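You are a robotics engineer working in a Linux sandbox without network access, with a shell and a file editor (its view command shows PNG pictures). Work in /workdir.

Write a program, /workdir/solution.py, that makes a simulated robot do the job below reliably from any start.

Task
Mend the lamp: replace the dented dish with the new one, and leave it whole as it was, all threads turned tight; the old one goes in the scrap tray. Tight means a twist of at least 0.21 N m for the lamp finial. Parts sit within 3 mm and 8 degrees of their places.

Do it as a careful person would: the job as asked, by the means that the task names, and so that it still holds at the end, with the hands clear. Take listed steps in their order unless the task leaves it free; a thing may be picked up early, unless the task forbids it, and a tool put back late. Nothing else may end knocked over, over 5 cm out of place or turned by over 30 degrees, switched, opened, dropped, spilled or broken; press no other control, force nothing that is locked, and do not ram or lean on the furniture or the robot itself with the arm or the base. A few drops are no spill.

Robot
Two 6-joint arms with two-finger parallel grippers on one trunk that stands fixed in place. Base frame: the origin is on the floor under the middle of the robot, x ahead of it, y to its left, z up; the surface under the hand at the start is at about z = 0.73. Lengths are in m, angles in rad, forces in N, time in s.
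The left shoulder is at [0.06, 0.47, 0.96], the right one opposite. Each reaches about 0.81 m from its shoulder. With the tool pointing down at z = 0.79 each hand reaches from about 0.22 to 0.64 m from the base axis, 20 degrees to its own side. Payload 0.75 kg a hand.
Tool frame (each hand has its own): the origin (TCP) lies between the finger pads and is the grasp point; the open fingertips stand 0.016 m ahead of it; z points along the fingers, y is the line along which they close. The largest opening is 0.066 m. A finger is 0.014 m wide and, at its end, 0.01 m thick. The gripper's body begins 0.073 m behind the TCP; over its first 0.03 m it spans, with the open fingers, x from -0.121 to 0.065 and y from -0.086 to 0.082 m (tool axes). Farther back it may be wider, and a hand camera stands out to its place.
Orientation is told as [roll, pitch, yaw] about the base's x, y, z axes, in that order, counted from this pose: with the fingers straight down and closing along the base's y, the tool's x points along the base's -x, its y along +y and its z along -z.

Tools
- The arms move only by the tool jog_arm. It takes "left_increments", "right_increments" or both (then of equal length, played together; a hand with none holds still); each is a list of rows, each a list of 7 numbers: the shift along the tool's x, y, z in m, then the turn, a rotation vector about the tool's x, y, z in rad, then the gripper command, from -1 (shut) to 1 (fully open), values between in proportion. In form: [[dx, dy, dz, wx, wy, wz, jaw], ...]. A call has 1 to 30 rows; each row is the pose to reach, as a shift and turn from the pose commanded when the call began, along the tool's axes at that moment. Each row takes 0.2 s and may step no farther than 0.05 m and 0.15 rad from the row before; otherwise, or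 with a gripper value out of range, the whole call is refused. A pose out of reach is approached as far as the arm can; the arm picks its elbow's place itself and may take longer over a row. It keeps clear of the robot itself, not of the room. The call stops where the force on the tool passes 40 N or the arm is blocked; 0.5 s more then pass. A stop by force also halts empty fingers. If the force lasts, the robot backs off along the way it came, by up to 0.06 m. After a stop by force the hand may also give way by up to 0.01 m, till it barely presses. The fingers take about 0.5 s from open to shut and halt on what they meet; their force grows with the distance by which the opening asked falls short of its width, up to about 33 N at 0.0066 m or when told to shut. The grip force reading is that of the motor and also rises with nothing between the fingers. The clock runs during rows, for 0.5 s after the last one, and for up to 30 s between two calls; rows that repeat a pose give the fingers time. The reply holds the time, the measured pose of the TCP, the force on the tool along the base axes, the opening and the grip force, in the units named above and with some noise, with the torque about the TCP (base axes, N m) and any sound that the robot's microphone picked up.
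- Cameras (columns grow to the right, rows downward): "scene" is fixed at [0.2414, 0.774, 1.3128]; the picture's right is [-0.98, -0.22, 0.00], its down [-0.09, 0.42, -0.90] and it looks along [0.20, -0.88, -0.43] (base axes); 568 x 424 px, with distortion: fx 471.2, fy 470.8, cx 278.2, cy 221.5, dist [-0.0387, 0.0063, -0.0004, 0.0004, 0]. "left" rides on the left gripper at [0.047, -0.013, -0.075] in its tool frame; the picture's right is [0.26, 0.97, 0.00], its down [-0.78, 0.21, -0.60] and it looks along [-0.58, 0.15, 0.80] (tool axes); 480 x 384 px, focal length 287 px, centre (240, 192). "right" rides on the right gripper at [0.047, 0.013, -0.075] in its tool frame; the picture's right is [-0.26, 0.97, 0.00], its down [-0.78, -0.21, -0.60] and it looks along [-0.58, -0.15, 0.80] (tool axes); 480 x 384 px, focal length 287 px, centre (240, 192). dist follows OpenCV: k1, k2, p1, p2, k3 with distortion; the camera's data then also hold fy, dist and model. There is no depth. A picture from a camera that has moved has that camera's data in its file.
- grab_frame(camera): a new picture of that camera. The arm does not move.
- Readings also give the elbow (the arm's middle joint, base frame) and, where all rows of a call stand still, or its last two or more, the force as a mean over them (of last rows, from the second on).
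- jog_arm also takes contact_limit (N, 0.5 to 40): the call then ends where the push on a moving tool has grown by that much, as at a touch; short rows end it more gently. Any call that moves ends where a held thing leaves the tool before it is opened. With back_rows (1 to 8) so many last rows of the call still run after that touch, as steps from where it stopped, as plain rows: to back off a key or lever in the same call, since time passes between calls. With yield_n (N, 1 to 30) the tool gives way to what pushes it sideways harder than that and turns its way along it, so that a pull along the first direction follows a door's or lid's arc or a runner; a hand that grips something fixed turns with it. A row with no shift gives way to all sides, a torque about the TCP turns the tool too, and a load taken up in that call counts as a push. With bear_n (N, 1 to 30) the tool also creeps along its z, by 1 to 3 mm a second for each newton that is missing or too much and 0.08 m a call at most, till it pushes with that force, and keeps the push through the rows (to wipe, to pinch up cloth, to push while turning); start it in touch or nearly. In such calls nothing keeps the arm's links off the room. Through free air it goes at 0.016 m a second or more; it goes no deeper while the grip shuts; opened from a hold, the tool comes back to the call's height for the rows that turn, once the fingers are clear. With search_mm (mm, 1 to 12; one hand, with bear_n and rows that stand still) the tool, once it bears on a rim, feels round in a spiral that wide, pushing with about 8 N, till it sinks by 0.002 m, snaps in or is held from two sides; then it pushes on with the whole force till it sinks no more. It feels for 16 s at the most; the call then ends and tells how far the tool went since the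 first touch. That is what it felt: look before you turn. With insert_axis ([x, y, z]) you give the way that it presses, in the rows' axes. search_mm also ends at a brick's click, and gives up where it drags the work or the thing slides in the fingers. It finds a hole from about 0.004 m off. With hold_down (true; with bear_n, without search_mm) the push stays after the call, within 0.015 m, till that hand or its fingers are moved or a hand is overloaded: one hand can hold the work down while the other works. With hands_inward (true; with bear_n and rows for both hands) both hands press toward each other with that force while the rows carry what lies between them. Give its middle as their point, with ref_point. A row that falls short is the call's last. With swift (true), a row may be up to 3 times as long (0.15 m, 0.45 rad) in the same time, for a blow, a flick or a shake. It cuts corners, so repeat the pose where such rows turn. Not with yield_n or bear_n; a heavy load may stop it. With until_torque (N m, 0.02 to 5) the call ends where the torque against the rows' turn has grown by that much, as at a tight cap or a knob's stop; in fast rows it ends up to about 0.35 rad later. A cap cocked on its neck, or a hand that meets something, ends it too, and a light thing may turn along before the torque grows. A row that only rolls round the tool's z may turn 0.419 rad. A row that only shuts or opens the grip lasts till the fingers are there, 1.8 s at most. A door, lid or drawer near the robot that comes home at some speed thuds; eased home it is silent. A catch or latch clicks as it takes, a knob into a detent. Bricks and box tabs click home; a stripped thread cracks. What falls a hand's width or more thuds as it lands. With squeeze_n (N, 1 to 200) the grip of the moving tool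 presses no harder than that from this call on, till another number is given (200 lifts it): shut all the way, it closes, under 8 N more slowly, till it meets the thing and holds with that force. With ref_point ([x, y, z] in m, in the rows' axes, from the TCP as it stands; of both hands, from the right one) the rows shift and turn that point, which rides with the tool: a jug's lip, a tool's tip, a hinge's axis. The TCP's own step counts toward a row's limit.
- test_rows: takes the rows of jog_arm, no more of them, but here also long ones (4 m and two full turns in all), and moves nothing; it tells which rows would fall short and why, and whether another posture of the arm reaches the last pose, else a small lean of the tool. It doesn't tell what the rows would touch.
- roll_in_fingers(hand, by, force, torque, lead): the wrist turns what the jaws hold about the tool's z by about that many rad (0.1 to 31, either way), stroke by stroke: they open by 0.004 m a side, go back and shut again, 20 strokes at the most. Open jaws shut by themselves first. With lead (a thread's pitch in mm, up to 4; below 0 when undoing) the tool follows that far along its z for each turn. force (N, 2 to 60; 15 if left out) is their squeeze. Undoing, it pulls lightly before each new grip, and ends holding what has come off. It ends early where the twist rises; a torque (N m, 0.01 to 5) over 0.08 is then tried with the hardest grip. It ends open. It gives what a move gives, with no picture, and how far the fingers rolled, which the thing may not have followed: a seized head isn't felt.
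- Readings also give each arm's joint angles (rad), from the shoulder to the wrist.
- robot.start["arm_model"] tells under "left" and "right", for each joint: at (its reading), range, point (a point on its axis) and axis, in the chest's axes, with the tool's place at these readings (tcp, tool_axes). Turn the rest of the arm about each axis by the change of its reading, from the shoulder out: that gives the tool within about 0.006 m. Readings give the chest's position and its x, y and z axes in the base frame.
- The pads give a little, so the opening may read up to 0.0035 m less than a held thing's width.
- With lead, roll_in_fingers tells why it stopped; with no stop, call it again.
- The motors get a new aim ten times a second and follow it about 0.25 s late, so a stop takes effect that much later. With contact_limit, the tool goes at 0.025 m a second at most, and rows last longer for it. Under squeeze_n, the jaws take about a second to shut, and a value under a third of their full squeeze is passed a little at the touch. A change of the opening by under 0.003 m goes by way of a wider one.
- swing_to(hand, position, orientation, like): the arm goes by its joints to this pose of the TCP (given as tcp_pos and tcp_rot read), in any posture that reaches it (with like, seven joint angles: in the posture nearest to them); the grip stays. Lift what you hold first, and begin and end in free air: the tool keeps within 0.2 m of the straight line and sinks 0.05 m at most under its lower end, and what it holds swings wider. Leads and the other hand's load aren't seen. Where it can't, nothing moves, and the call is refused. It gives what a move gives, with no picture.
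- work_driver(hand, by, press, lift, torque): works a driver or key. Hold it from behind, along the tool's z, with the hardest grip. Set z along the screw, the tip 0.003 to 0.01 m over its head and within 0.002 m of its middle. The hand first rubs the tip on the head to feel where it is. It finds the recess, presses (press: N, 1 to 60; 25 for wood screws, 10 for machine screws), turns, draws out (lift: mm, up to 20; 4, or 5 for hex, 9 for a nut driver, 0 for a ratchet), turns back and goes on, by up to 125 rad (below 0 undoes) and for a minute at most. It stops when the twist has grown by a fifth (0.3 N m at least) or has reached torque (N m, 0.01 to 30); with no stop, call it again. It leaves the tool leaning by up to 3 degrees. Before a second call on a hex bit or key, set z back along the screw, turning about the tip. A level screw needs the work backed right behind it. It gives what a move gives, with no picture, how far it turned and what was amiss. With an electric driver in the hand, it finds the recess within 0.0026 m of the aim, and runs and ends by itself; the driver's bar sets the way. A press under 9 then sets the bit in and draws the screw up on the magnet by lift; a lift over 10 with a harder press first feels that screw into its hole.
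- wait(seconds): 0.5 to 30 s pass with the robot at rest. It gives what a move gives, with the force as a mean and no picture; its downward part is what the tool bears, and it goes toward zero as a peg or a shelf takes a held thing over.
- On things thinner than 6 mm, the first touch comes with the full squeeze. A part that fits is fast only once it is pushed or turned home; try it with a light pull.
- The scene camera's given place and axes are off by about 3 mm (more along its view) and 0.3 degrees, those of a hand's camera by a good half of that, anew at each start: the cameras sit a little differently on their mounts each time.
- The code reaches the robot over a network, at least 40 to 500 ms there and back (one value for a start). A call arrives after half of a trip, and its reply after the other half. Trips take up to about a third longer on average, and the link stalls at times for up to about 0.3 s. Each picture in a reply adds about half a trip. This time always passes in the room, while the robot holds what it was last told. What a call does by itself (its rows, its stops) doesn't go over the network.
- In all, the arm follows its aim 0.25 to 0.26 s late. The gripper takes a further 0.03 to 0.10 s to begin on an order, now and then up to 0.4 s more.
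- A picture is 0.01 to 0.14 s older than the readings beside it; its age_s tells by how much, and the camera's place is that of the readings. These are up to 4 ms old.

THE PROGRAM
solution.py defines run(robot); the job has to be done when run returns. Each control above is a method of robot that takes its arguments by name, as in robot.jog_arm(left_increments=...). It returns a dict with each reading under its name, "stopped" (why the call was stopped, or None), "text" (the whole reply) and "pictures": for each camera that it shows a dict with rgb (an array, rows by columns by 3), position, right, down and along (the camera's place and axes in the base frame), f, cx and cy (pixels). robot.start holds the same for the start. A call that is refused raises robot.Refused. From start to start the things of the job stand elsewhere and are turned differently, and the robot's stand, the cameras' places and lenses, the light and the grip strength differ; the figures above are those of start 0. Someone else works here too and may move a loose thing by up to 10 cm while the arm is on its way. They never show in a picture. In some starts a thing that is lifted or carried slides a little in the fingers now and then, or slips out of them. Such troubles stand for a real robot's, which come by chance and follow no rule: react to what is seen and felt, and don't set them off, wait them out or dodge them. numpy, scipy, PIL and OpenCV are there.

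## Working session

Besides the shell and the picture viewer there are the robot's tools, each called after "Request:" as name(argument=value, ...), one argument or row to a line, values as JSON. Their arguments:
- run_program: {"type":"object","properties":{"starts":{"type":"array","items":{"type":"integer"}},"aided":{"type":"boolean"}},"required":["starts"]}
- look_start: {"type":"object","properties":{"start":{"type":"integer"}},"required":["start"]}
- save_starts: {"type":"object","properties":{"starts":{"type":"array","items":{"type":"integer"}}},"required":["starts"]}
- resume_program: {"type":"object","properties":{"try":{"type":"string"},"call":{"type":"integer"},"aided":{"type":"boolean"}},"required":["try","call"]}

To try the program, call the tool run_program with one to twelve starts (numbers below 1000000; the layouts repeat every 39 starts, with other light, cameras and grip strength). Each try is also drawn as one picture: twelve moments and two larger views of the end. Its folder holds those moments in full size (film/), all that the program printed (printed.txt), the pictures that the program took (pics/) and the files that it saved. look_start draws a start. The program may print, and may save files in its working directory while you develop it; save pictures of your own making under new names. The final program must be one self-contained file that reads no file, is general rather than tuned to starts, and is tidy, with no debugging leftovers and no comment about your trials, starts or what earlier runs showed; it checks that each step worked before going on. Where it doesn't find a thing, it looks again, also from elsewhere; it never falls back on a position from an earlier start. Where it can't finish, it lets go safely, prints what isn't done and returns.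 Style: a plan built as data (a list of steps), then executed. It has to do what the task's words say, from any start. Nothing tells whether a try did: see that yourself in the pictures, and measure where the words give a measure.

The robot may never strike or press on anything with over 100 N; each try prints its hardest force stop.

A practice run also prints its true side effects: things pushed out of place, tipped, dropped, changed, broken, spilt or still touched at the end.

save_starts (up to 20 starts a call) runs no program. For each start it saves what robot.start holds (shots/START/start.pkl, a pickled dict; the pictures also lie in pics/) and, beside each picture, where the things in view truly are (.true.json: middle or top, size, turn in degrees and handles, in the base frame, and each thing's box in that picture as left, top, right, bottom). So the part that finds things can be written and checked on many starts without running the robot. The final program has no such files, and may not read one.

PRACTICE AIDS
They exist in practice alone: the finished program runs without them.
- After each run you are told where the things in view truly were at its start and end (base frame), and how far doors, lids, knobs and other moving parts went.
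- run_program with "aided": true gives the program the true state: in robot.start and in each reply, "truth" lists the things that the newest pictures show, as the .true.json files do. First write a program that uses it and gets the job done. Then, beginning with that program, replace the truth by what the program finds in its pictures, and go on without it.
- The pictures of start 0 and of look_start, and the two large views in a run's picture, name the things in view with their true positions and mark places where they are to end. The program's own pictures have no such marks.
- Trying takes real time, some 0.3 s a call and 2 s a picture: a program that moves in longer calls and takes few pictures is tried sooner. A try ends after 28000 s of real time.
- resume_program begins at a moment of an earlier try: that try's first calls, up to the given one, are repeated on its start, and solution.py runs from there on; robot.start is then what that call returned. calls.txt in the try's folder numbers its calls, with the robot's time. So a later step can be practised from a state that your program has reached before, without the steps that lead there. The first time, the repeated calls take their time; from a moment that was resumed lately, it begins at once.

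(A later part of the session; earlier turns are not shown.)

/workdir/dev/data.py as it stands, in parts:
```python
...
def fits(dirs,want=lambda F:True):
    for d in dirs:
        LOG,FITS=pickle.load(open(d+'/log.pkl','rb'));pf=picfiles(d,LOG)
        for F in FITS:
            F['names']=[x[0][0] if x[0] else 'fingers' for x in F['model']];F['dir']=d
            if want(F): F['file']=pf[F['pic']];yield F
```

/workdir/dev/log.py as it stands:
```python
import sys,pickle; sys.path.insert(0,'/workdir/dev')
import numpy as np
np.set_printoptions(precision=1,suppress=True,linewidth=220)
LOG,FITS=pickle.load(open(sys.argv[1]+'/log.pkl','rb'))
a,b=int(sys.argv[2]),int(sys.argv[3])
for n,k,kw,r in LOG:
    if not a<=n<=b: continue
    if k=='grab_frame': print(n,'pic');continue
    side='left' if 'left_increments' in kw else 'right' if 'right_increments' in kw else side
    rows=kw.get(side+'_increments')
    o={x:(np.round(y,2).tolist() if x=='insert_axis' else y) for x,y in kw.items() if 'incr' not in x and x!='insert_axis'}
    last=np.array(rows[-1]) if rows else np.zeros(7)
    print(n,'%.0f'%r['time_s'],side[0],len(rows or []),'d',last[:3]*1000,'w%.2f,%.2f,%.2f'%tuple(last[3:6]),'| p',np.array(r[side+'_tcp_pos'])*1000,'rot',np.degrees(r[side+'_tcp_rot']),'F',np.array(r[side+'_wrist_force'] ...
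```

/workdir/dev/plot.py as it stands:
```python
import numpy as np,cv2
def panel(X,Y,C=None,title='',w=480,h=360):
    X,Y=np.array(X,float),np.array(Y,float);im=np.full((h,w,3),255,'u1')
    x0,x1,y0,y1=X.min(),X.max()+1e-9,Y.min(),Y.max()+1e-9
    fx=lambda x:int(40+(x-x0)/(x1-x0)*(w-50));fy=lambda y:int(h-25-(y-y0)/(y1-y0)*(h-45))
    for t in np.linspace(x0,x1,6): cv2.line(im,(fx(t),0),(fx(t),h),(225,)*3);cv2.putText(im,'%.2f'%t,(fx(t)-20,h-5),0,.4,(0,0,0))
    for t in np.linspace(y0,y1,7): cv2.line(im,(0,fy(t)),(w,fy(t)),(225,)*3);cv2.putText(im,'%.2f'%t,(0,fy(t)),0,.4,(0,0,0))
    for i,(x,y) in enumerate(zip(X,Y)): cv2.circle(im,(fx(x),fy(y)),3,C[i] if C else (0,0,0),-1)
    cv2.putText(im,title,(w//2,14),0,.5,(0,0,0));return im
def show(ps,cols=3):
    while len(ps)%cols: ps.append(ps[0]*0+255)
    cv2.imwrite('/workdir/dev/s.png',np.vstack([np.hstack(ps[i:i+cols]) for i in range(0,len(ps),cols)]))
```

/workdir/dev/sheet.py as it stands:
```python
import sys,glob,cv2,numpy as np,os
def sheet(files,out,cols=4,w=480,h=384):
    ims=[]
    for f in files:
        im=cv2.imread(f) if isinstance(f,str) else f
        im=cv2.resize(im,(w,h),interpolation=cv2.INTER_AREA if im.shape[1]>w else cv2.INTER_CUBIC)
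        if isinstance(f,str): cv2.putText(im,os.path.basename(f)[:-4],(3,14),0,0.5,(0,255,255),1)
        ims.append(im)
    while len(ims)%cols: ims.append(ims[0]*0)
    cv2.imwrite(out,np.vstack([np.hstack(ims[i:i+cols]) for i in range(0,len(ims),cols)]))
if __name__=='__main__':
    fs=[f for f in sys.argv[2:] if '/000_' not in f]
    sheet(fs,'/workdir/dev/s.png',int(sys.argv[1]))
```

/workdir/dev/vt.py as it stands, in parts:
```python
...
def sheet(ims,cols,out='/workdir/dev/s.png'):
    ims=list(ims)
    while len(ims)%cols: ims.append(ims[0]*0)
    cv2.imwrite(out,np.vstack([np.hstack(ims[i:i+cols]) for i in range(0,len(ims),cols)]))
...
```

View /workdir/dev/s.png

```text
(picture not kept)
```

```bash
cd /workdir; grep -v "fit \|TEXT" runs/018_start2/printed.txt | cut -c1-130 | head -50; grep "fit " runs/018_start2/printed.txt | tail -16 | cut -c1-130
```

```text
  0     0 ===== survey
  5     5  seen l lamp [311.9 113.1 744.4] err [ 5.9  6.1 -1.1] E [-2.   0.5  0. ]
  5     5  seen l tray [336.4 311.8 747.1] err [-18.6   1.8   2.1] E [-2.9  1.7  0. ]
  6     5  seen r lamp [314.7 101.4 742.2] err [ 8.7 -5.6 -3.3] E [-1.4 -0.5  0. ]
  6     5  seen r new dish [ 381.9 -215.2  746. ] err [-13.1 -11.2   1. ] E [-1.2 -0.7 -0. ]
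  8    15  seen l tray [349.9 291.8 740.8] err [ -5.1 -18.2  -4.2] E [-3.7 -0.1 -0. ]
 10    21  seen r tray [560.1 -84.6 738.6] err [ 205.1 -394.6   -6.4] E [-2.6  2.9  0. ]
 10    21  seen r new dish [ 364.2 -211.3  742.7] err [-30.8  -7.3  -2.3] E [-2.7  1.9  0. ]
 10    21 ===== unscrew
 13    32  seen l lamp [307.7 108.8 744.2] err [ 1.7  1.8 -1.3] E [-1.7  0.7 -0. ]
 15    35  seen l lamp [307.9 109.1 745.3] err [ 1.9  2.1 -0.2] E [-1.4  0.9 -0. ]
 22    42  seen l lamp [308.8 108.8 745.1] err [ 2.8  1.8 -0.4] E [-1.6  0.4 -0. ]
 30    50  seen l lamp [308.6 108.7 745. ] err [ 2.6  1.7 -0.5] E [-1.6  0.3 -0. ]
 36    62  seen l lamp [311.7 109.3 745.4] err [ 2.7  2.3 -0.1] E [-1.6  0.  -0. ]
 46    77  seen l lamp [311.6 109.  745.2] err [ 2.6  2.  -0.3] E [-1.6  0.2 -0. ]
 52    90  seen l lamp [311.6 109.  745.3] err [ 2.6  2.  -0.2] E [-1.6  0.3 -0. ]
 58   102  seen l lamp [311.3 109.2 744.9] err [ 2.3  2.2 -0.6] E [-1.6  0.4 -0. ]
 67   116  seen l lamp [312.2 104.3 745. ] err [ 3.2  1.3 -0.5] E [-1.5  0.2 -0. ]
 77   131  seen l lamp [311.4 108.8 744.9] err [ 2.4  1.8 -0.6] E [-1.7  0.2 -0. ]
 85   142 ===== set_aside finial
 95   166  seen l finial [250.5 -55.3 745.9] err [2.5 1.7 0.9] E [-1.8  1.  -0. ]
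 95   166 ===== set_aside collar
 97   170  seen l lamp [313.9 106.8 744.7] err [ 1.9  2.8 -0.8] E [-1.1  1.  -0. ]
 99   172  seen l lamp [313.7 106.3 744.8] err [ 1.7  2.3 -0.7] E [-1.2  1.  -0. ]
109   191  seen l collar [468.8 259.  745.2] err [-0.2  0.   0.2] E [-1.3  0.5 -0. ]
109   191 ===== set_aside short stem
112   202  seen l lamp [315.1 105.2 744.4] err [ 3.1  1.2 -1.1] E [-1.9  0.3 -0. ]
114   204  seen l lamp [313.4 106.1 746. ] err [1.4 2.1 0.5] E [-1.4  0.7 -0. ]
135   239  seen l short stem [230.6 267.2 747.1] err [0.6 1.2 2.1] E [-1.9  0.4 -0. ]
135   239 ===== scrap dented dish
Traceback (most recent call last):
  File "/workdir/dev/sol.py", line 892, in carrier
    arm = self.best_way(part, [self.home(part), end], arms, leans)[0]
          ~~~~~~~~~~~~~^^^^^^^^^^^^^^^^^^^^^^^^^^^^^^^^^^^^^^^^^^^
  File "/workdir/dev/sol.py", line 887, in best_way
    return cheapest(ways, costs, f'carry the {part}')
  File "/workdir/dev/sol.py", line 858, in cheapest
    raise Trouble(f'there is no way to {what}')
sol.Trouble: there is no way to carry the dented dish

During handling of the above exception, another exception occurred:

Traceback (most recent call last):
  File "solution.py", line 7, in run
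    H.say('=====',step.__name__,*a); step(job,*a)
                                     ~~~~^^^^^^^^
  File "/workdir/dev/sol.py", line 1167, in scrap
    arm = self.holder() or self.carrier(part, ('tray', self.at['tray']), self.arms)
                           ~~~~~~~~~~~~^^^^^^^^^^^^^^^^^^^^^^^^^^^^^^^^^^^^^^^^^^^^
  File "/workdir/dev/sol.py", line 894, in carrier
 88   152   fit finial 0.60 296 d [-0.   0.2 -0.1] [ 0.4  0.1 -0. ] 0.4s
102   177   fit collar 0.76 241 d [-0.1  0.5  0.4] [ 0.8  0.4 -0. ] 0.2s
104   185   fit collar 0.64 241 d [ 0.  0. -0.] [ 0.4 -0.1  0. ] 0.2s
109   191   fit collar 0.83 170 d [-0.7  0.3 -0.2] [ 0.   0.5 -0. ] 0.1s
112   202   fit foot+foot+longs+dented+short 0.57 302 d [ 0.6  1.6 -0.4] [0.6 0.2 0.1] 0.2s
114   204   fit foot+foot+longs+dented+short 0.53 488 d [-0.6 -0.5  1.6] [-0.5 -0.4  0.2] 0.3s
122   214   fit short 0.47 318 d [ 0.2  0.7 -1.7] [4.8 2.8 0. ] 0.3s
124   221   fit short 0.55 313 d [0.6 0.5 2.2] [-1.   4.5 -0.1] 0.1s
126   227   fit short 0.57 294 d [ 0.7 -0.3 -0.5] [-0.4 -1.2  0. ] 0.3s
128   231   fit short 0.54 289 d [ 0.5  0.1 -0.2] [ 0.1 -0.7  0. ] 0.5s
130   232   fit short 0.54 289 d [-0.  0. -0.] [-0.  0. -0.] 0.3s
135   239   fit short 0.66 164 d [-0.4  0.5 -6.4] [ 0.5  0.3 -0. ] 0.2s
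```

View /workdir/runs/018_start2/film.png

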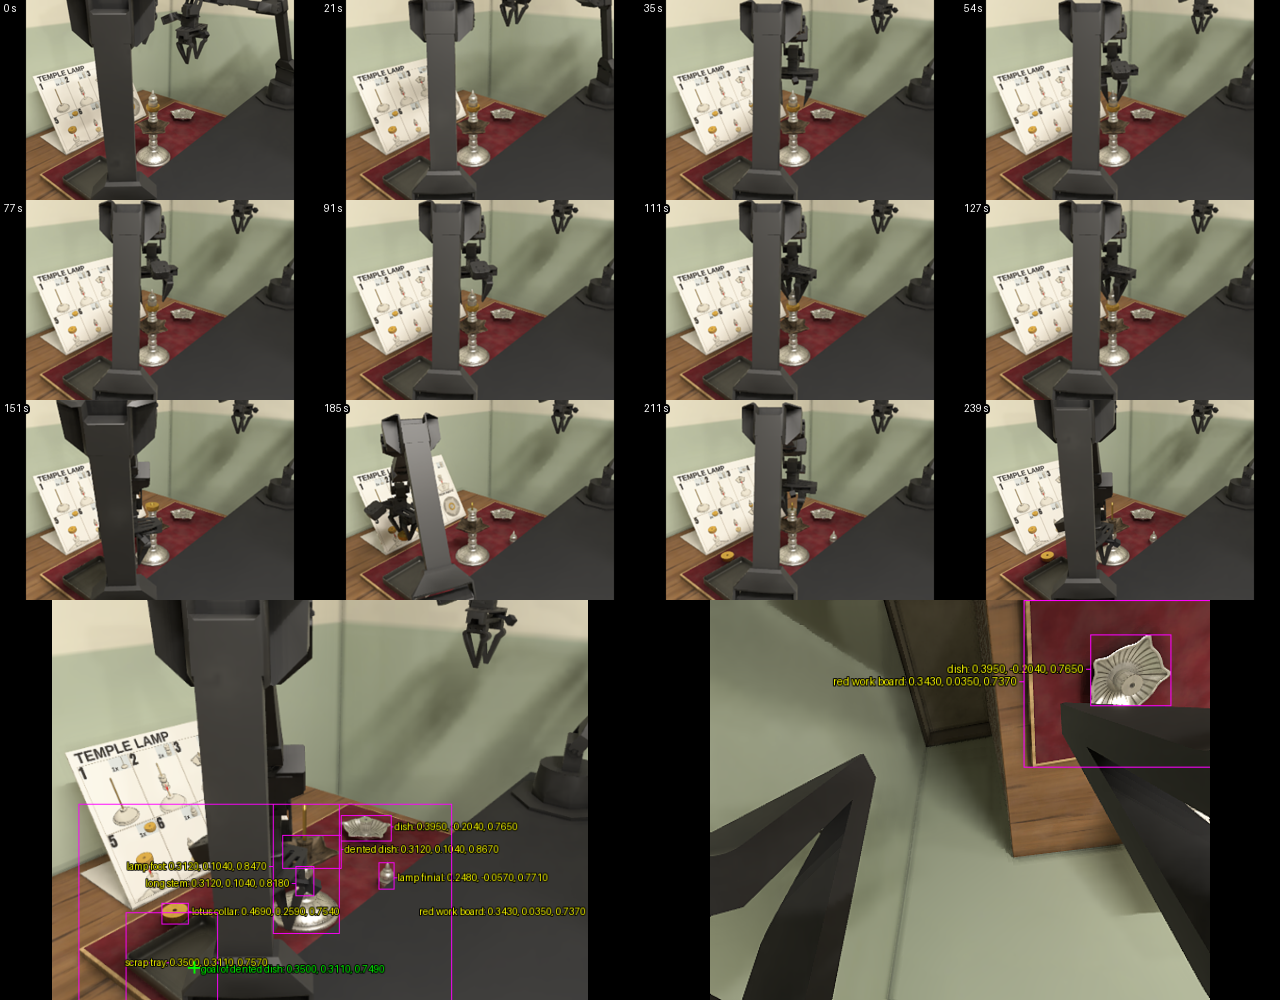

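```bash
cd /workdir; grep "fit foot\|=====" runs/018_start8/printed.txt | sed 's/foot+foot+longs+dented+short+collar+finial/L/' | cut -c1-90 | head -48 | awk '{printf "%-75s", $0; if (NR%2==0) print ""}'; python dev/log.py runs/018_start8 14 48 | cut -c1-170; python dev/log.py runs/018_start8 316 354 | cut -c1-190
```

```text
  0     0 ===== survey                                                       6    10   fit L 0.57 333 d [ 7.  -0.3  4.6] [-2.6 -1.4 35.4] 1.5s        
  8    16   fit L 0.62 183 d [  1.8 -11.2  -1.4] [-0.4  0.3 42.9] 1.2s      10    22   fit L 0.59 327 d [ 5.2  9.1 -1.6] [ 0.2  0.5 33.9] 0.7s        
 10    22   fit L 0.41 35 d [13.1 -7.2  3.5] [-0.2 -0.8 11. ] 1.2s          10    22 ===== unscrew                                                    
 13    33   fit L 0.68 374 d [-6.1  4.   1.3] [-0.6 -0.  -0.3] 0.4s         15    36   fit L 0.67 669 d [-0.6 -0.2 -0.1] [-0.1  0.   0.6] 0.6s        
 19    42   fit L 0.65 653 d [2.6 1.  1.6] [ 0.1 -0.6 -0.1] 0.4s            29    58   fit L 0.64 804 d [ 0.5 -0.2 -0.3] [0.1 0.1 1.2] 0.6s           
 39    78   fit L 0.65 661 d [-1.1 -0.2  0.1] [-0.   0.   4.4] 0.3s         45    93   fit L 0.65 649 d [ 0.6  0.  -0. ] [ 0.  -0.1  0.1] 0.5s        
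 55   112   fit L 0.66 621 d [-0.3 -0.1 -0.2] [-0.   0.1 -0. ] 0.5s         61   127   fit L 0.66 623 d [-1.7  2.5  0. ] [ 0.1 -0.1  3.2] 0.5s        
 71   146   fit L 0.65 644 d [-0.9 -0.6  0.2] [-0.1  0.1 -0. ] 0.5s         77   161   fit L 0.67 652 d [ 0.6  0.4 -0.1] [ 0.1 -0.1  0.1] 0.4s        
 87   181   fit L 0.67 631 d [-2.1  0.3 -0.2] [-0.   0.2  1.1] 0.3s         97   200   fit L 0.64 640 d [-0.7 -0.6  0.2] [-0.1  0.1  0.2] 0.5s        
102   214   fit L 0.66 652 d [1.3 0.3 0. ] [ 0.  -0.2  0.2] 0.5s           108   229   fit L 0.65 640 d [-0.3  0.6  0.2] [ 0.  -0.   0.2] 0.4s        
113   244   fit L 0.67 654 d [ 0.5  0.7 -0.1] [ 0.1 -0.1  0.1] 0.5s        123   263   fit L 0.66 617 d [-0.2 -1.  -0.3] [-0.2  0.1  0.4] 0.4s        
130   279   fit L 0.66 655 d [0.8 0.3 0.1] [ 0.1 -0.1  0.1] 0.5s           140   298   fit L 0.64 615 d [-1.7  0.8  0.1] [-0.   0.   1.6] 0.7s        
146   313   fit L 0.66 646 d [ 0.1 -0.4  0.3] [-0.  0.  0.] 0.5s           156   332   fit L 0.67 634 d [ 0.1  0.4 -0.4] [ 0.  -0.   0.4] 0.5s        
166   352   fit L 0.66 637 d [ 0.4 -0.8  0.4] [-0.2 -0.   0. ] 0.5s        176   371   fit L 0.64 598 d [-2.   2.2 -0.5] [0.1 0.1 2.2] 0.5s           
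186   390   fit L 0.64 626 d [-0.7 -0.4  0.1] [-0.  -0.   0.8] 0.5s        195   408   fit L 0.64 610 d [ 1.1 -0.5  0.3] [-0.1 -0.1  0.9] 0.5s        
202   424   fit L 0.64 613 d [-2.9  1.1 -0.4] [-0.   0.1  2.8] 0.5s        208   439   fit L 0.64 622 d [ 0.9 -0.2 -0.1] [ 0.2 -0.1  0.5] 0.4s        
217   457   fit L 0.61 611 d [-0.9  0.4  0.5] [-0.1  0.1  0. ] 0.5s        226   472 ===== set_aside finial                                           
235   487 ===== set_aside collar                                           237   492   fit foot+foot+longs+dented+short+collar 0.70 315 d [-1.1 -4.9 -2.1] [-0.8  0.2
239   495   fit foot+foot+longs+dented+short+collar 0.66 482 d [-0.1  1.1  0.6] [ 0.  -0. 254   518 ===== set_aside short stem                                       
256   523   fit foot+foot+longs+dented+short 0.66 307 d [3.2 0.8 0.5] [ 0.5 -0.7 -0.3] 0.3258   526   fit foot+foot+longs+dented+short 0.54 512 d [-0.6  1.   0.5] [-0.  -0.   0.6] 
273   549 ===== scrap dented dish                                          285   590   fit foot+foot+longs+dented 0.63 230 d [-33.1  -8.2  -5. ] [-3.   9.9  5.1] 0.5
288   595   fit foot+foot+longs+dented 0.60 421 d [-4.7 -2.4  0.8] [0.3 0.  1.6] 0.4s300   620 ===== fit_on new dish                                            
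304   636   fit foot+foot+longs 0.68 164 d [-2.  -4.3  2.1] [-0.5  0.5 -0. ] 0.4s306   638   fit foot+foot+longs 0.62 251 d [ 1.1 -1.3  1. ] [-0.4  0.  -0. ] 0.3s
331   686   fit foot+foot+longs+dented 0.70 249 d [ 0.1 -2.   0.8] [-0.3 -0.  -2. ] 0.2s331   686 ===== fit_on short stem                                          
14 36 r 6 d [ 4.7 13.8 96.1] w0.02,0.04,0.00 | p [ 485.1 -104.8  955.7] rot [-3.2 -6.5 40. ] F [0.7 1.  2.5] Tz 0.01 w 66.3  
15 pic
16 38 r 1 d [ -0.2   2.1 -21. ] w-0.01,-0.03,-0.01 | p [ 481.4 -104.8  960.5] rot [-2.5 -6.8 40.1] F [12.6 11.3  2.8] Tz -0.02 w 66.3  
17 39 r 1 d [-0.3 -1.8 10.3] w0.02,0.02,0.00 | p [ 482.7 -105.4  961.7] rot [-3.3 -6.9 40.2] F [-8.8 -9.1 -2.9] Tz 0.02 w 66.3  
18 42 r 11 d [ 0.   1.3 -0.2] w0.10,0.00,0.80 | p [ 481.9 -104.3  963.3] rot [-2.5 -9.  -5.7] F [ -9.6 -10.   -3.5] Tz 0.04 w 66.3  
19 pic
20 44 r 1 d [ -2.    0.  -11.5] w-0.03,-0.03,0.00 | p [ 482.6 -103.4  961. ] rot [-1.7 -9.7 -5.9] F [12.9 11.3  1.8] Tz -0.03 w 66.3  
21 45 r 1 d [1.4 0.6 9.2] w0.02,0.02,-0.01 | p [ 482.  -104.6  963.4] rot [-2.  -9.6 -5.6] F [-8.4 -8.7 -3.3] Tz 0.05 w 66.3  
22 46 r 1 d [-0.4  1.3  0.1] w-0.00,-0.00,0.01 | p [ 483.4 -102.8  964.6] rot [-1.8 -9.7 -5.6] F [-8.9 -9.6 -3.8] Tz 0.06 w 66.3  
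23 47 r 1 d [ -0.6  -1.4 -10.4] w-0.02,-0.01,0.00 | p [ 482.9 -103.1  964.6] rot [-1.9 -9.6 -5.7] F [ 5.6  5.4 -0.9] Tz 0.03 w 66.3  
24 48 r 1 d [0. 0. 0.] w0.00,0.00,0.00 | p [ 482.9 -103.3  964.2] rot [-2.  -9.7 -6. ] F [-3.8 -5.3 -2.8] Tz 0.05 w 28.1 {'squeeze_n': 60} 
25 49 r 3 d [0. 0. 0.] w0.00,0.00,0.00 | p [ 483.  -103.5  964. ] rot [ -1.6 -10.2  -6.1] F [8.4 8.3 9.2] Tz -0.09 w 28.1 {'bear_n': 8} 
26 54 r 16 d [ 0.8 -0.4 11.9] w-0.16,0.03,-1.19 | p [ 485.3 -103.9  961.8] rot [-2.9 -7.7 62.7] F [-6.2 -5.7 15.6] Tz -0.01 w 28.1 {'bear_n': 8} 
27 55 r 1 d [0. 0. 0.] w0.00,0.00,0.00 | p [ 484.8 -104.1  948.1] rot [-2.5 -6.7 62.9] F [0.7 0.5 3. ] Tz -0.03 w 66.2  
28 58 r 15 d [ 0.8  1.5 -0.3] w0.16,-0.02,1.19 | p [ 481.8 -105.1  943.9] rot [-1.9 -9.9 -5.5] F [-10.1 -10.4  -3.4] Tz 0.04 w 66.2  
29 pic
30 61 r 2 d [ -5.    0.3 -18.5] w-0.00,0.01,0.00 | p [ 482.2 -101.8  962.9] rot [-1.3 -9.5 -5.5] F [-9.7 -9.  -3.1] Tz 0.00 w 66.2  
31 62 r 1 d [-2.5 -2.9 -0. ] w0.01,-0.01,0.01 | p [ 484.1 -104.4  963.6] rot [-2.  -9.8 -6. ] F [-9.7 -9.4 -2.6] Tz 0.04 w 66.2  
32 63 r 1 d [  0.5   0.7 -11.3] w-0.03,-0.00,-0.01 | p [ 483.4 -102.6  965.4] rot [-1.2 -9.3 -5.7] F [9.9 9.4 2.8] Tz -0.03 w 66.2  
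33 64 r 1 d [ 3.2 -0.4 16.7] w0.04,0.01,-0.00 | p [ 484.6 -105.9  962.4] rot [-2.2 -9.7 -6.1] F [0.6 0.5 2.2] Tz -0.02 w 66.2  
34 65 r 1 d [  0.2   2.2 -15.9] w-0.03,-0.01,-0.01 | p [ 482.2 -103.2  960.6] rot [-2.  -9.4 -5.5] F [ 5.3  5.9 -1.7] Tz 0.01 w 66.2  
35 67 r 1 d [0. 0. 0.] w0.00,0.00,0.00 | p [ 481.4 -103.   960.9] rot [-1.9 -9.1 -5.4] F [5.7 4.6 0.3] Tz 0.02 w 27.9 {'squeeze_n': 20} 
36 72 r 20 d [-2.6 -4.6 12.2] w-0.18,0.02,-1.57 | p [ 483.6 -108.6  959.1] rot [-2.4 -4.2 84.9] F [-13.2 -10.9   0.4] Tz -0.04 w 27.9  
37 73 r 1 d [0. 0. 0.] w0.00,0.00,0.00 | p [ 484.2 -107.2  961.2] rot [-2.7 -4.5 85.4] F [-10.7  -8.1  -3. ] Tz -0.03 w 66.1  
38 78 r 20 d [-3.9  3.8  0. ] w0.18,0.00,1.58 | p [ 481.7 -104.   962. ] rot [-2.  -9.4 -5.9] F [-10.4  -9.1  -3.4] Tz 0.06 w 66.1  
39 pic
40 80 r 1 d [-1.3 -0.4 -1.1] w-0.01,0.00,-0.00 | p [ 482.  -103.2  962.8] rot [-1.9 -9.4 -6. ] F [-11.   -9.5  -2.8] Tz 0.04 w 66.1  
41 82 r 1 d [0. 0. 0.] w0.00,0.00,0.00 | p [ 482.1 -103.9  962.8] rot [-1.8 -8.9 -5.8] F [-6.8 -5.9  0.3] Tz 0.02 w 28.1 {'squeeze_n': 20} 
42 87 r 20 d [-1.5 -1.4  0.1] w-0.17,0.00,-1.57 | p [ 483.8 -106.2  961.1] rot [-2.6 -4.3 84.6] F [-11.7  -9.2  -0.2] Tz -0.01 w 28.1  
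43 88 r 1 d [0. 0. 0.] w0.00,0.00,0.00 | p [ 483.7 -106.   961.2] rot [-2.6 -4.3 84.9] F [-7.9 -7.6 -2.4] Tz 0.01 w 66.2  
44 93 r 20 d [-2.1  2.7 -0. ] w0.18,-0.00,1.58 | p [ 481.8 -103.5  963.3] rot [-1.9 -9.1 -5.6] F [-9.6 -9.6 -3.1] Tz 0.06 w 66.2  
45 pic
46 95 r 1 d [ -2.4  -1.3 -11.8] w-0.02,-0.02,0.00 | p [ 482.7 -103.7  961.1] rot [-1.7 -9.6 -6.1] F [13.9 12.2  1.2] Tz 0.00 w 66.2  
47 96 r 1 d [-1.3 -0.2 -5.9] w-0.00,-0.00,-0.01 | p [ 481.9 -104.7  963.8] rot [-2.  -9.5 -5.7] F [ 2.3  2.1 -5.6] Tz 0.01 w 66.2  
48 97 r 1 d [ 2.1  3.5 14.9] w0.01,0.02,-0.00 | p [ 483.3 -101.1  966.8] rot [-1.  -9.7 -5.5] F [-8.8 -8.3 -3. ] Tz 0.02 w 66.2  
316 pic
317 658 r 17 d [-233.    28.4 -177.5] w0.04,-0.03,0.17 | p [ 476.4 -101.6 1028.7] rot [-3.3 -7.3 40.5] F [-11.8 -10.1  -6.1] Tz -0.03 w 26.3  
318 pic
319 661 r 3 d [ 6.   6.4 33.3] w0.01,0.05,0.01 | p [ 475.1 -100.   994.6] rot [-3.7 -4.2 39.9] F [-10.6 -10.2  -6.2] Tz 0.04 w 26.3  
320 pic
321 662 r 1 d [  1.6  -1.  -13.8] w0.01,-0.03,0.01 | p [ 474.9 -100.5  993.4] rot [-4.4 -4.5 39.4] F [15.1 14.1  1.5] Tz -0.04 w 26.3  
322 663 r 1 d [ 1.2  1.9 -0.1] w-0.01,0.00,-0.01 | p [ 473.3 -100.1  994. ] rot [-4.1 -4.4 39.7] F [15.  14.5  2.1] Tz -0.04 w 26.3  
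323 664 r 1 d [ 0.1 -2.6  0.6] w0.01,-0.00,0.01 | p [ 473.1 -101.3  993.8] rot [-4.3 -4.6 39.7] F [13.4 14.4  2.3] Tz -0.01 w 26.3  
324 666 r 3 d [0. 0. 0.] w0.00,0.00,0.00 | p [ 473.6 -101.   987.3] rot [-4.3 -4.7 39.8] F [14.3 13.   2.5] Tz 0.02 w 26.3 {'bear_n': 3} 
325 678 r 3 d [0. 0. 0.] w0.00,0.00,0.00 | p [ 474.4 -100.6  917.9] rot [-4.3 -5.9 40.1] F [3.9 5.7 0. ] Tz -0.01 w 26.3 {'bear_n': 3, 'search_mm': 5} 
326 680 r 4 d [ 6.   2.9 37.7] w0.00,0.03,-0.00 | p [ 474.2 -100.4  888.8] rot [-4.2 -5.4 40.1] F [2. 3. 2.] Tz 0.02 w 26.3  
327 682 r 5 d [0. 0. 0.] w0.00,0.00,0.00 | p [ 474.2 -100.2  885.9] rot [-4.2 -5.5 40.1] F [2.2 4.9 5.7] Tz -0.03 w 26.3 {'bear_n': 3} 
328 683 r 1 d [0. 0. 0.] w0.00,0.00,0.00 | p [ 476.4 -103.3  885.1] rot [-4.3 -5.3 39.7] F [ 0.5 -0.3  3.2] Tz -0.04 w 52.2  
329 685 r 8 d [  -1.    -7.7 -126.2] w-0.00,-0.03,-0.00 | p [ 469.1 -112.   990.6] rot [-4.6 -4.7 39.4] F [ 1.3  1.7 -3.7] Tz 0.01 w 52.2  
330 686 r 1 d [0. 0. 0.] w0.00,0.00,0.00 | p [ 469.1 -111.4  993.1] rot [-4.5 -5.  39.6] F [8.8 7.4 0.5] Tz -0.06 w 65.9  
331 pic
332 694 r 17 d [172.1 120.8 155.9] w-0.11,0.01,-0.78 | p [ 283.  -123.   828.2] rot [-2.2 -3.8 84.2] F [1.  1.5 2.5] Tz 0.03 w 65.9  
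333 pic
334 696 r 4 d [ 2.9 -1.9 54.6] w0.01,-0.02,0.00 | p [ 285.6 -121.8  773.1] rot [-2.4 -4.3 84.2] F [-0.5  0.2  3.4] Tz -0.05 w 65.9  
335 pic
336 697 r 1 d [-5.  -1.  -8.5] w0.01,-0.04,0.00 | p [ 284.6 -121.3  771.5] rot [-2.6 -5.2 84.5] F [ 4.   6.5 -4.4] Tz 0.06 w 65.9  
337 698 r 1 d [-3.8 -1.6 -3.9] w-0.00,-0.00,0.00 | p [ 284.2 -121.4  773.2] rot [-2.1 -5.4 84.1] F [-0.2 -0.9 -5.1] Tz 0.03 w 65.9  
338 701 r 1 d [0. 0. 0.] w0.00,0.00,0.00 | p [ 285.3 -119.5  775.4] rot [-2.1 -5.7 84.1] F [-0.2  0.4 -0.3] Tz 0.05 w 29.0 {'squeeze_n': 20} 
339 703 r 6 d [ -4.2  -1.3 -41.9] w-0.00,-0.00,-0.00 | p [ 284.5 -121.2  814.9] rot [-1.8 -5.4 84.1] F [ 1.7  1.4 -6.3] Tz -0.03 w 29.0  
340 pic
341 708 r 15 d [ -59.5 -196.3 -182.8] w0.08,0.01,0.63 | p [ 477.1 -101.3 1019.4] rot [-2.8 -7.5 48. ] F [-11.4  -9.7  -5.4] Tz 0.05 w 29.0  
342 pic
343 710 r 3 d [ 2.6  5.8 36.9] w0.01,0.04,-0.01 | p [477.9 -97.3 986.9] rot [-3.3 -5.5 48.3] F [1.4 0.5 3. ] Tz 0.02 w 29.0  
344 pic
345 712 r 1 d [ 1.8 -1.4 -9.9] w-0.01,-0.03,0.01 | p [476.2 -97.4 978.2] rot [-2.9 -5.1 48.4] F [13.3 12.3  1.8] Tz -0.02 w 29.0  
346 713 r 1 d [ 0.5 -3.2 -3.6] w0.02,-0.01,0.00 | p [ 477.3 -100.3  982.2] rot [-3.8 -5.7 48.1] F [13.7 12.9  2.4] Tz 0.01 w 29.0  
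347 714 r 1 d [-0.4  3.7 11.8] w-0.02,0.02,-0.01 | p [475.6 -98.9 983.8] rot [-3.2 -5.7 48.4] F [-10.1  -9.3  -4.2] Tz 0.00 w 29.0  
348 715 r 1 d [-0.5 -2.3  2. ] w0.01,0.00,0.01 | p [476.6 -99.4 982.6] rot [-3.4 -5.7 48.2] F [-8.  -7.9 -3.5] Tz 0.03 w 29.0  
349 716 r 3 d [0. 0. 0.] w0.00,0.00,0.00 | p [478.4 -97.9 978.1] rot [-3.5 -6.1 48.2] F [3.6 2.4 4.3] Tz 0.00 w 29.0 {'bear_n': 3} 
350 726 r 3 d [0. 0. 0.] w0.00,0.00,0.00 | p [477.5 -98.2 929.7] rot [-3.5 -5.9 48.4] F [-1.4 -0.1  3.6] Tz 0.04 w 29.0 {'bear_n': 3, 'search_mm': 5} 
351 727 r 1 d [ 1.9  0.8 10. ] w-0.00,0.00,-0.00 | p [476.7 -98.8 919.3] rot [-3.5 -6.  48.4] F [-0.6  0.   2.4] Tz 0.02 w 29.0  
352 728 r 5 d [0. 0. 0.] w0.00,0.00,0.00 | p [477.  -98.7 917.2] rot [-3.5 -6.4 48.4] F [-1.8  0.  11. ] Tz -0.01 w 29.0 {'bear_n': 3} 
353 730 r 1 d [0. 0. 0.] w0.00,0.00,0.00 | p [ 478.8 -100.7  912.7] rot [-3.5 -6.1 48.2] F [ 0.  -0.6  2.4] Tz -0.03 w 66.1  
354 732 r 6 d [ -0.2  -5.8 -97.4] w0.00,-0.03,-0.00 | p [ 472.5 -107.1  991.2] rot [-3.6 -5.9 48.2] F [ 1.3  1.  -4.2] Tz -0.02 w 66.1  
```

```bash
cd /workdir; python dev/sheet.py 4 runs/018_start2/fits/{114,122,124,126,128,135}_* $(ls runs/018_start2/fits/010_*tray* | head -2); python dev/log.py runs/018_start2 114 135 | cut -c1-190; cat dev/data.py; cat dev/bundle0.py | head -70
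```

```text
114 pic
115 206 l 1 d [  1.6  -0.2 -11.4] w-0.01,-0.03,-0.00 | p [314.4 107.8 912.3] rot [  1.7   0.9 -60. ] F [ 4.9 -7.4  0. ] Tz 0.02 w 66.1  
116 206 l 1 d [-2.7 -2.9 -4.9] w0.01,-0.01,0.00 | p [311.8 105.8 914.8] rot [  1.1   1.1 -59.9] F [ 0.4  0.4 -4.1] Tz 0.03 w 66.1  
117 207 l 1 d [1.4 4.6 4. ] w-0.01,-0.00,-0.00 | p [314.2 105.4 914.8] rot [  1.6   0.6 -60.3] F [ 5.9 -8.1 -0.3] Tz 0.02 w 66.1  
118 208 l 1 d [ 2.5 -2.   0.8] w0.01,0.01,-0.01 | p [311.8 106.5 912.4] rot [  0.9   0.9 -59.8] F [ 5.8 -6.9 -0.5] Tz -0.01 w 66.1  
119 209 l 1 d [-4.3  2.9 -4.8] w-0.02,-0.01,0.01 | p [314.9 105.7 915.1] rot [  1.5   0.5 -59.7] F [-1.   0.8 -4.3] Tz 0.04 w 66.1  
120 211 l 1 d [0. 0. 0.] w0.00,0.00,0.00 | p [314.4 105.7 915.8] rot [  1.7   0.6 -59.9] F [-0.7 -0.2 -0.3] Tz 0.01 w 29.1 {'squeeze_n': 20} 
121 214 l 11 d [  1.2   2.8 -81. ] w-0.00,0.00,-0.00 | p [314.1 106.3 992.8] rot [  1.7   1.1 -59.9] F [ 1.1 -1.4 -4. ] Tz 0.05 w 29.1  
122 pic
123 221 l 26 d [204.   10.6 146.9] w0.11,-0.08,2.00 | p [225.6 286.7 855.5] rot [  -0.1   -4.7 -174.6] F [ 4.6 -4.4 -2.1] Tz -0.04 w 29.1  
124 pic
125 227 l 23 d [  1.4 -58.5   2.8] w-0.11,0.07,-2.09 | p [222.2 345.3 853.5] rot [  1.4  -0.3 -54.7] F [ 3.7 -3.2 -2.9] Tz 0.05 w 29.1  
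126 pic
127 231 l 14 d [-50.3 -36.3  -0.7] w-0.00,0.01,-1.26 | p [221.1 287.1 853.5] rot [ 0.5 -1.2 17.3] F [-3.2  3.7 -0.2] Tz -0.02 w 29.1  
128 pic
129 232 l 1 d [ -3.4 -19.4  -0.7] w0.01,0.02,-0.00 | p [231.2 269.7 854.1] rot [ 0.2 -0.5 17.6] F [-3.   4.1 -0.5] Tz -0.04 w 29.1  
130 pic
131 234 l 5 d [ 0.8  3.8 68.1] w-0.01,-0.01,0.00 | p [231.7 268.1 788.7] rot [-0.1 -0.5 17.8] F [ 1.1 -0.8  2.2] Tz 0.04 w 29.1  
132 237 l 8 d [0. 0. 0.] w0.00,0.00,0.00 | p [231.5 268.  781.5] rot [-0.1 -0.5 17.8] F [ 0.6 -1.4  2.3] Tz 0.06 w 29.1 {'bear_n': 3} 
133 238 l 1 d [0. 0. 0.] w0.00,0.00,0.00 | p [231.5 268.8 781.1] rot [ 0.1 -0.9 17.4] F [ 1.9 -0.9  2.5] Tz 0.06 w 66.1  
134 239 l 4 d [ -2.3  -3.8 -60.7] w0.02,-0.00,-0.00 | p [229.3 269.2 835.8] rot [ 0.3 -0.4 17.5] F [-0.2  1.2 -5.3] Tz -0.02 w 66.1  
135 pic
import sys,pickle,glob,os; sys.path.insert(0,'/workdir/dev')
import numpy as np,cv2,sol
from sol import *
from harness import draw
from sheet import sheet
np.set_printoptions(precision=1,suppress=True,linewidth=200)
def picfiles(d,LOG):
    fs=[f for f in sorted(glob.glob(d+'/pics/*.png'),key=lambda f:int(os.path.basename(f).split('_')[0])) if '/000_' not in f]
    ns=[n for n,k,kw,r in LOG if k=='grab_frame']
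    return dict(zip(ns,fs))
def picture(f,F):
    tool,cam=Pose(*F['tool']),Pose(*F['camera'])
    P=Picture(dict(rgb=cv2.imread(f)[:,:,::-1].copy(),f=287.,cx=240.,cy=192.),tool,tool.inv@cam);P.free=cv2.imdecode(F['free'],0);return P
def fits(dirs,want=lambda F:True):
    for d in dirs:
        LOG,FITS=pickle.load(open(d+'/log.pkl','rb'));pf=picfiles(d,LOG)
        for F in FITS:
            F['names']=[x[0][0] if x[0] else 'fingers' for x in F['model']];F['dir']=d
            if want(F): F['file']=pf[F['pic']];yield F
from data import *
from plot import *
import copy
N=30
class Dent(Bowl):
    def __init__(s,b): s.table,s.height,s.cloud=b.table,b.height,b.cloud; s.d=np.zeros((N,2))
    def W(s,a): return np.array([np.interp(a,np.arange(N)*TURN/N,np.eye(N)[k],period=TURN) for k in range(N)]).T
    def rim(s,a):
        p=Bowl.rim(s,a);d=np.array([np.interp(a,np.arange(N)*TURN/N,s.d[:,k],period=TURN) for k in(0,1)]).T
        return p+np.c_[np.cos(a)*d[:,0],np.sin(a)*d[:,0],d[:,1]]
SHAPES['dented dish']=[SHAPES['dented dish'][0],Dent(SHAPES['dented dish'][1])]
DD=SHAPES['dented dish'][1]
L=list(fits(glob.glob('/workdir/runs/01[56]*'),lambda F:('foot' in F['names'] or 'dented dish' in F['names']) and F['fit'][2]>.45 and F['fit'][3]>240 and len(F['priors'])==1))
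print(len(L));data=[]
for F in L:
    P=picture(F['file'],F);pose=Pose(*F['fit'][:2]);lamp='foot' in F['names']
    model=[(SHAPES[n if lamp else 'new dish'][i],lv) for (n,i),lv in F['model']]
    if lamp:
        y=np.radians(F['truth']['dented dish']['yaw']-18); k=np.round((y-pose.yaw)/SPOUTS); pose=Pose(pose.p,pose.R@rot(UP*k*SPOUTS))
    data.append([P,model,pose,uncertainty(pose,P.tool.p,.01,.002,.1,.04),pose,F])
lathes=[];idx={};n=0
for name,v in SHAPES.items():
    for sh in v:
        if isinstance(sh,Lathe) and id(sh) not in idx: idx[id(sh)]=n;n+=sh.outline.size;lathes.append((name,sh,sh.outline.copy()))
idx[id(DD)]=n;n+=2*N
def weights(sh,pts):
    q=np.c_[norm(pts[:,:2]),pts[:,2]];o=sh.outline;a,d=o[:-1],np.diff(o,axis=0)
    t=np.clip(((q[:,None]-a)*d).sum(2)/(d*d).sum(1),0,1);dist=norm(q[:,None]-a-t[...,None]*d);k=dist.argmin(1);e=np.arange(len(q))
    W=np.zeros((len(q),len(o)));W[e,k]=1-t[e,k];W[e,k+1]=t[e,k];return W*(dist.min(1)<1e-5)[:,None]
for it in range(14):
    H=np.zeros((n,n));g=np.zeros(n);sc=[];reach=8 if it<4 else 4 if it<8 else 2
    for d in data:
        P,model,pose,C,prior,F=d;fit=P.refine(model,pose,prior,C,((4,3,2),));d[2]=pose=fit.pose;sc.append(fit.score)
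        E=P.outline(model,pose);J,off,sure,sh=P.match(E,pose,min(reach,3));J2,off2,sure2,_=P.match(E,pose,reach)
        dd=np.array([model[int(k)][0] is DD for k in E[:,9]]);off[dd]=off2[dd];sure[dd]=sure2[dd];scale=np.where(dd,reach/2,.8)
        Js=np.zeros((len(E),n));sl=J[:,:3]@pose.R;a=bearing(E[:,:3]);rad=sl[:,0]*np.cos(a)+sl[:,1]*np.sin(a)
        for k,(s,lv) in enumerate(model):
            m=E[:,9]==k
            if id(s) not in idx or not m.any(): continue
            W=s.W(a[m]) if s is DD else weights(s,E[m,:3]-lv*UP);i=idx[id(s)]
            Js[m,i:i+2*W.shape[1]:2]=W*rad[m,None];Js[m,i+1:i+2*W.shape[1]:2]=W*sl[m,2:]
        w=.25*sh*sure/(scale**2+off**2);Hp=np.linalg.inv(J.T*w@J+np.linalg.inv(C));X=Js.T*w@J
        H+=Js.T*w@Js-X@Hp@X.T;g+=Js.T@(w*off)-X@Hp@(J.T@(w*off))
    for name,s,o in lathes:
        i=idx[id(s)];sig=np.full(o.shape,.003 if name=='foot' else .0003);sig[[0,-1],1]=1e-6;k=1/sig.ravel()**2
        if name=='foot':k[:2]=1e12
        H[i:i+o.size,i:i+o.size]+=np.diag(k);g[i:i+o.size]-=k*(s.outline-o).ravel()
    i=idx[id(DD)];D=np.kron(np.eye(N)-np.roll(np.eye(N),1,0),np.eye(2));K=D.T@D/.002**2+np.eye(2*N)/.02**2;H[i:,i:]+=K;g[i:]-=K@DD.d.ravel()
    st=np.linalg.solve(H,g)
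    for name,s,o in lathes:
        s.outline=s.outline+st[idx[id(s)]:idx[id(s)]+o.size].reshape(-1,2);s.outline[:,1]=np.maximum.accumulate(s.outline[:,1]+np.arange(len(o))*1e-8)
    DD.d+=st[i:].reshape(-1,2);print(it,np.mean(sc).round(3),flush=True)
for name,s,o in lathes: print(name,(s.outline*1000).round(1).ravel().tolist())
print((DD.d.T*1000))
pickle.dump(([(nm,s.outline) for nm,s,o in lathes],DD.d),open('/tmp/b0.pkl','wb'))
lam=[d for d in data if len(d[1])>2 and d[5]['fit'][3]>440]
sheet([draw(d[0],d[1],d[2])[0:300,120:360] for d in lam[::4][:8]],'/workdir/dev/s.png',4,480,600)
for d in data:
    if len(d[1])>2: print(d[5]['dir'][-10:],d[5]['pic'],'E',np.degrees(rotvec(turn_onto(d[2].z,UP)@Pose(*d[5]['tool']).R@np.linalg.inv(Pose(*d[5]['tool']).R)))[:2],'was',np.degrees(rotvec(turn_onto(Pose(*d[5]['fit'][:2]).z,UP)))[:2],'%.2f'%d[0].refine(d[1],d[2],d[4],d[3],((2,),)).score)
```

View /workdir/dev/s.png

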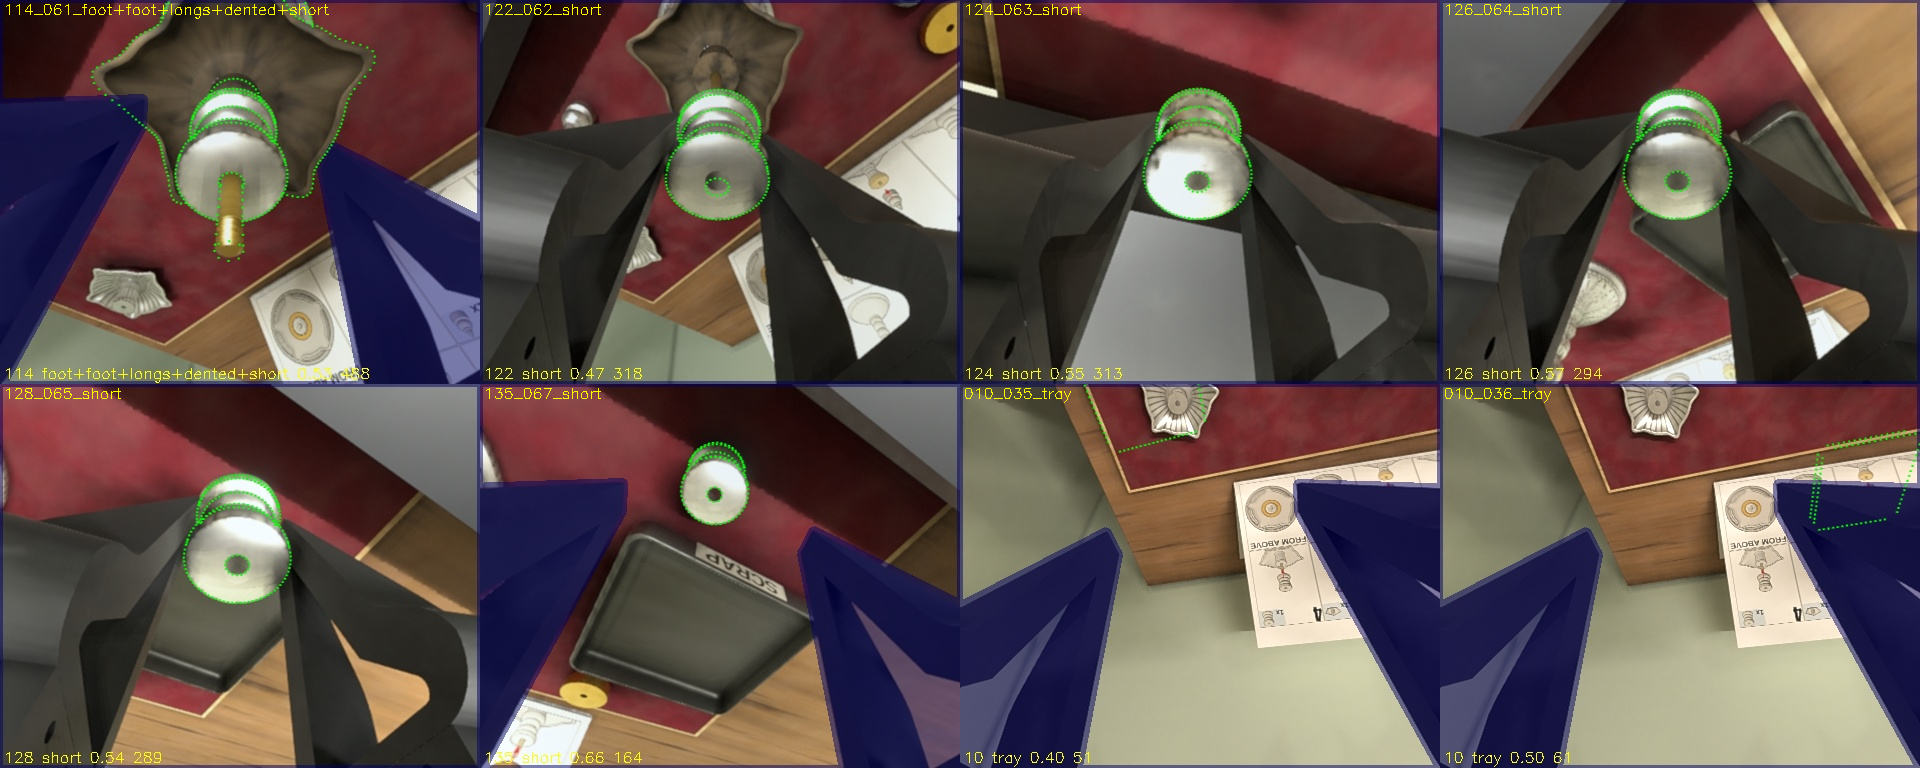

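```bash
cd /workdir/dev; cat > /tmp/z.py <<'EOF'
import sys; sys.path.insert(0,'/workdir/dev')
from data import *
ims=[]
for d,p in (('018_start8',316),('018_start1',159),('018_start0',151),('018_start8',308)):
    F=next(fits(['/workdir/runs/'+d],lambda F:F['pic']==p))
    im=cv2.imread(F['file'])[0:280,50:450]
    if d!='018_start8': im=(255*(im/255.)**.6).astype('u1')
    ims.append(im)
sheet(ims,'/workdir/dev/s.png',2,900,630)
EOF
python /tmp/z.py
```

```text
(no output)
```

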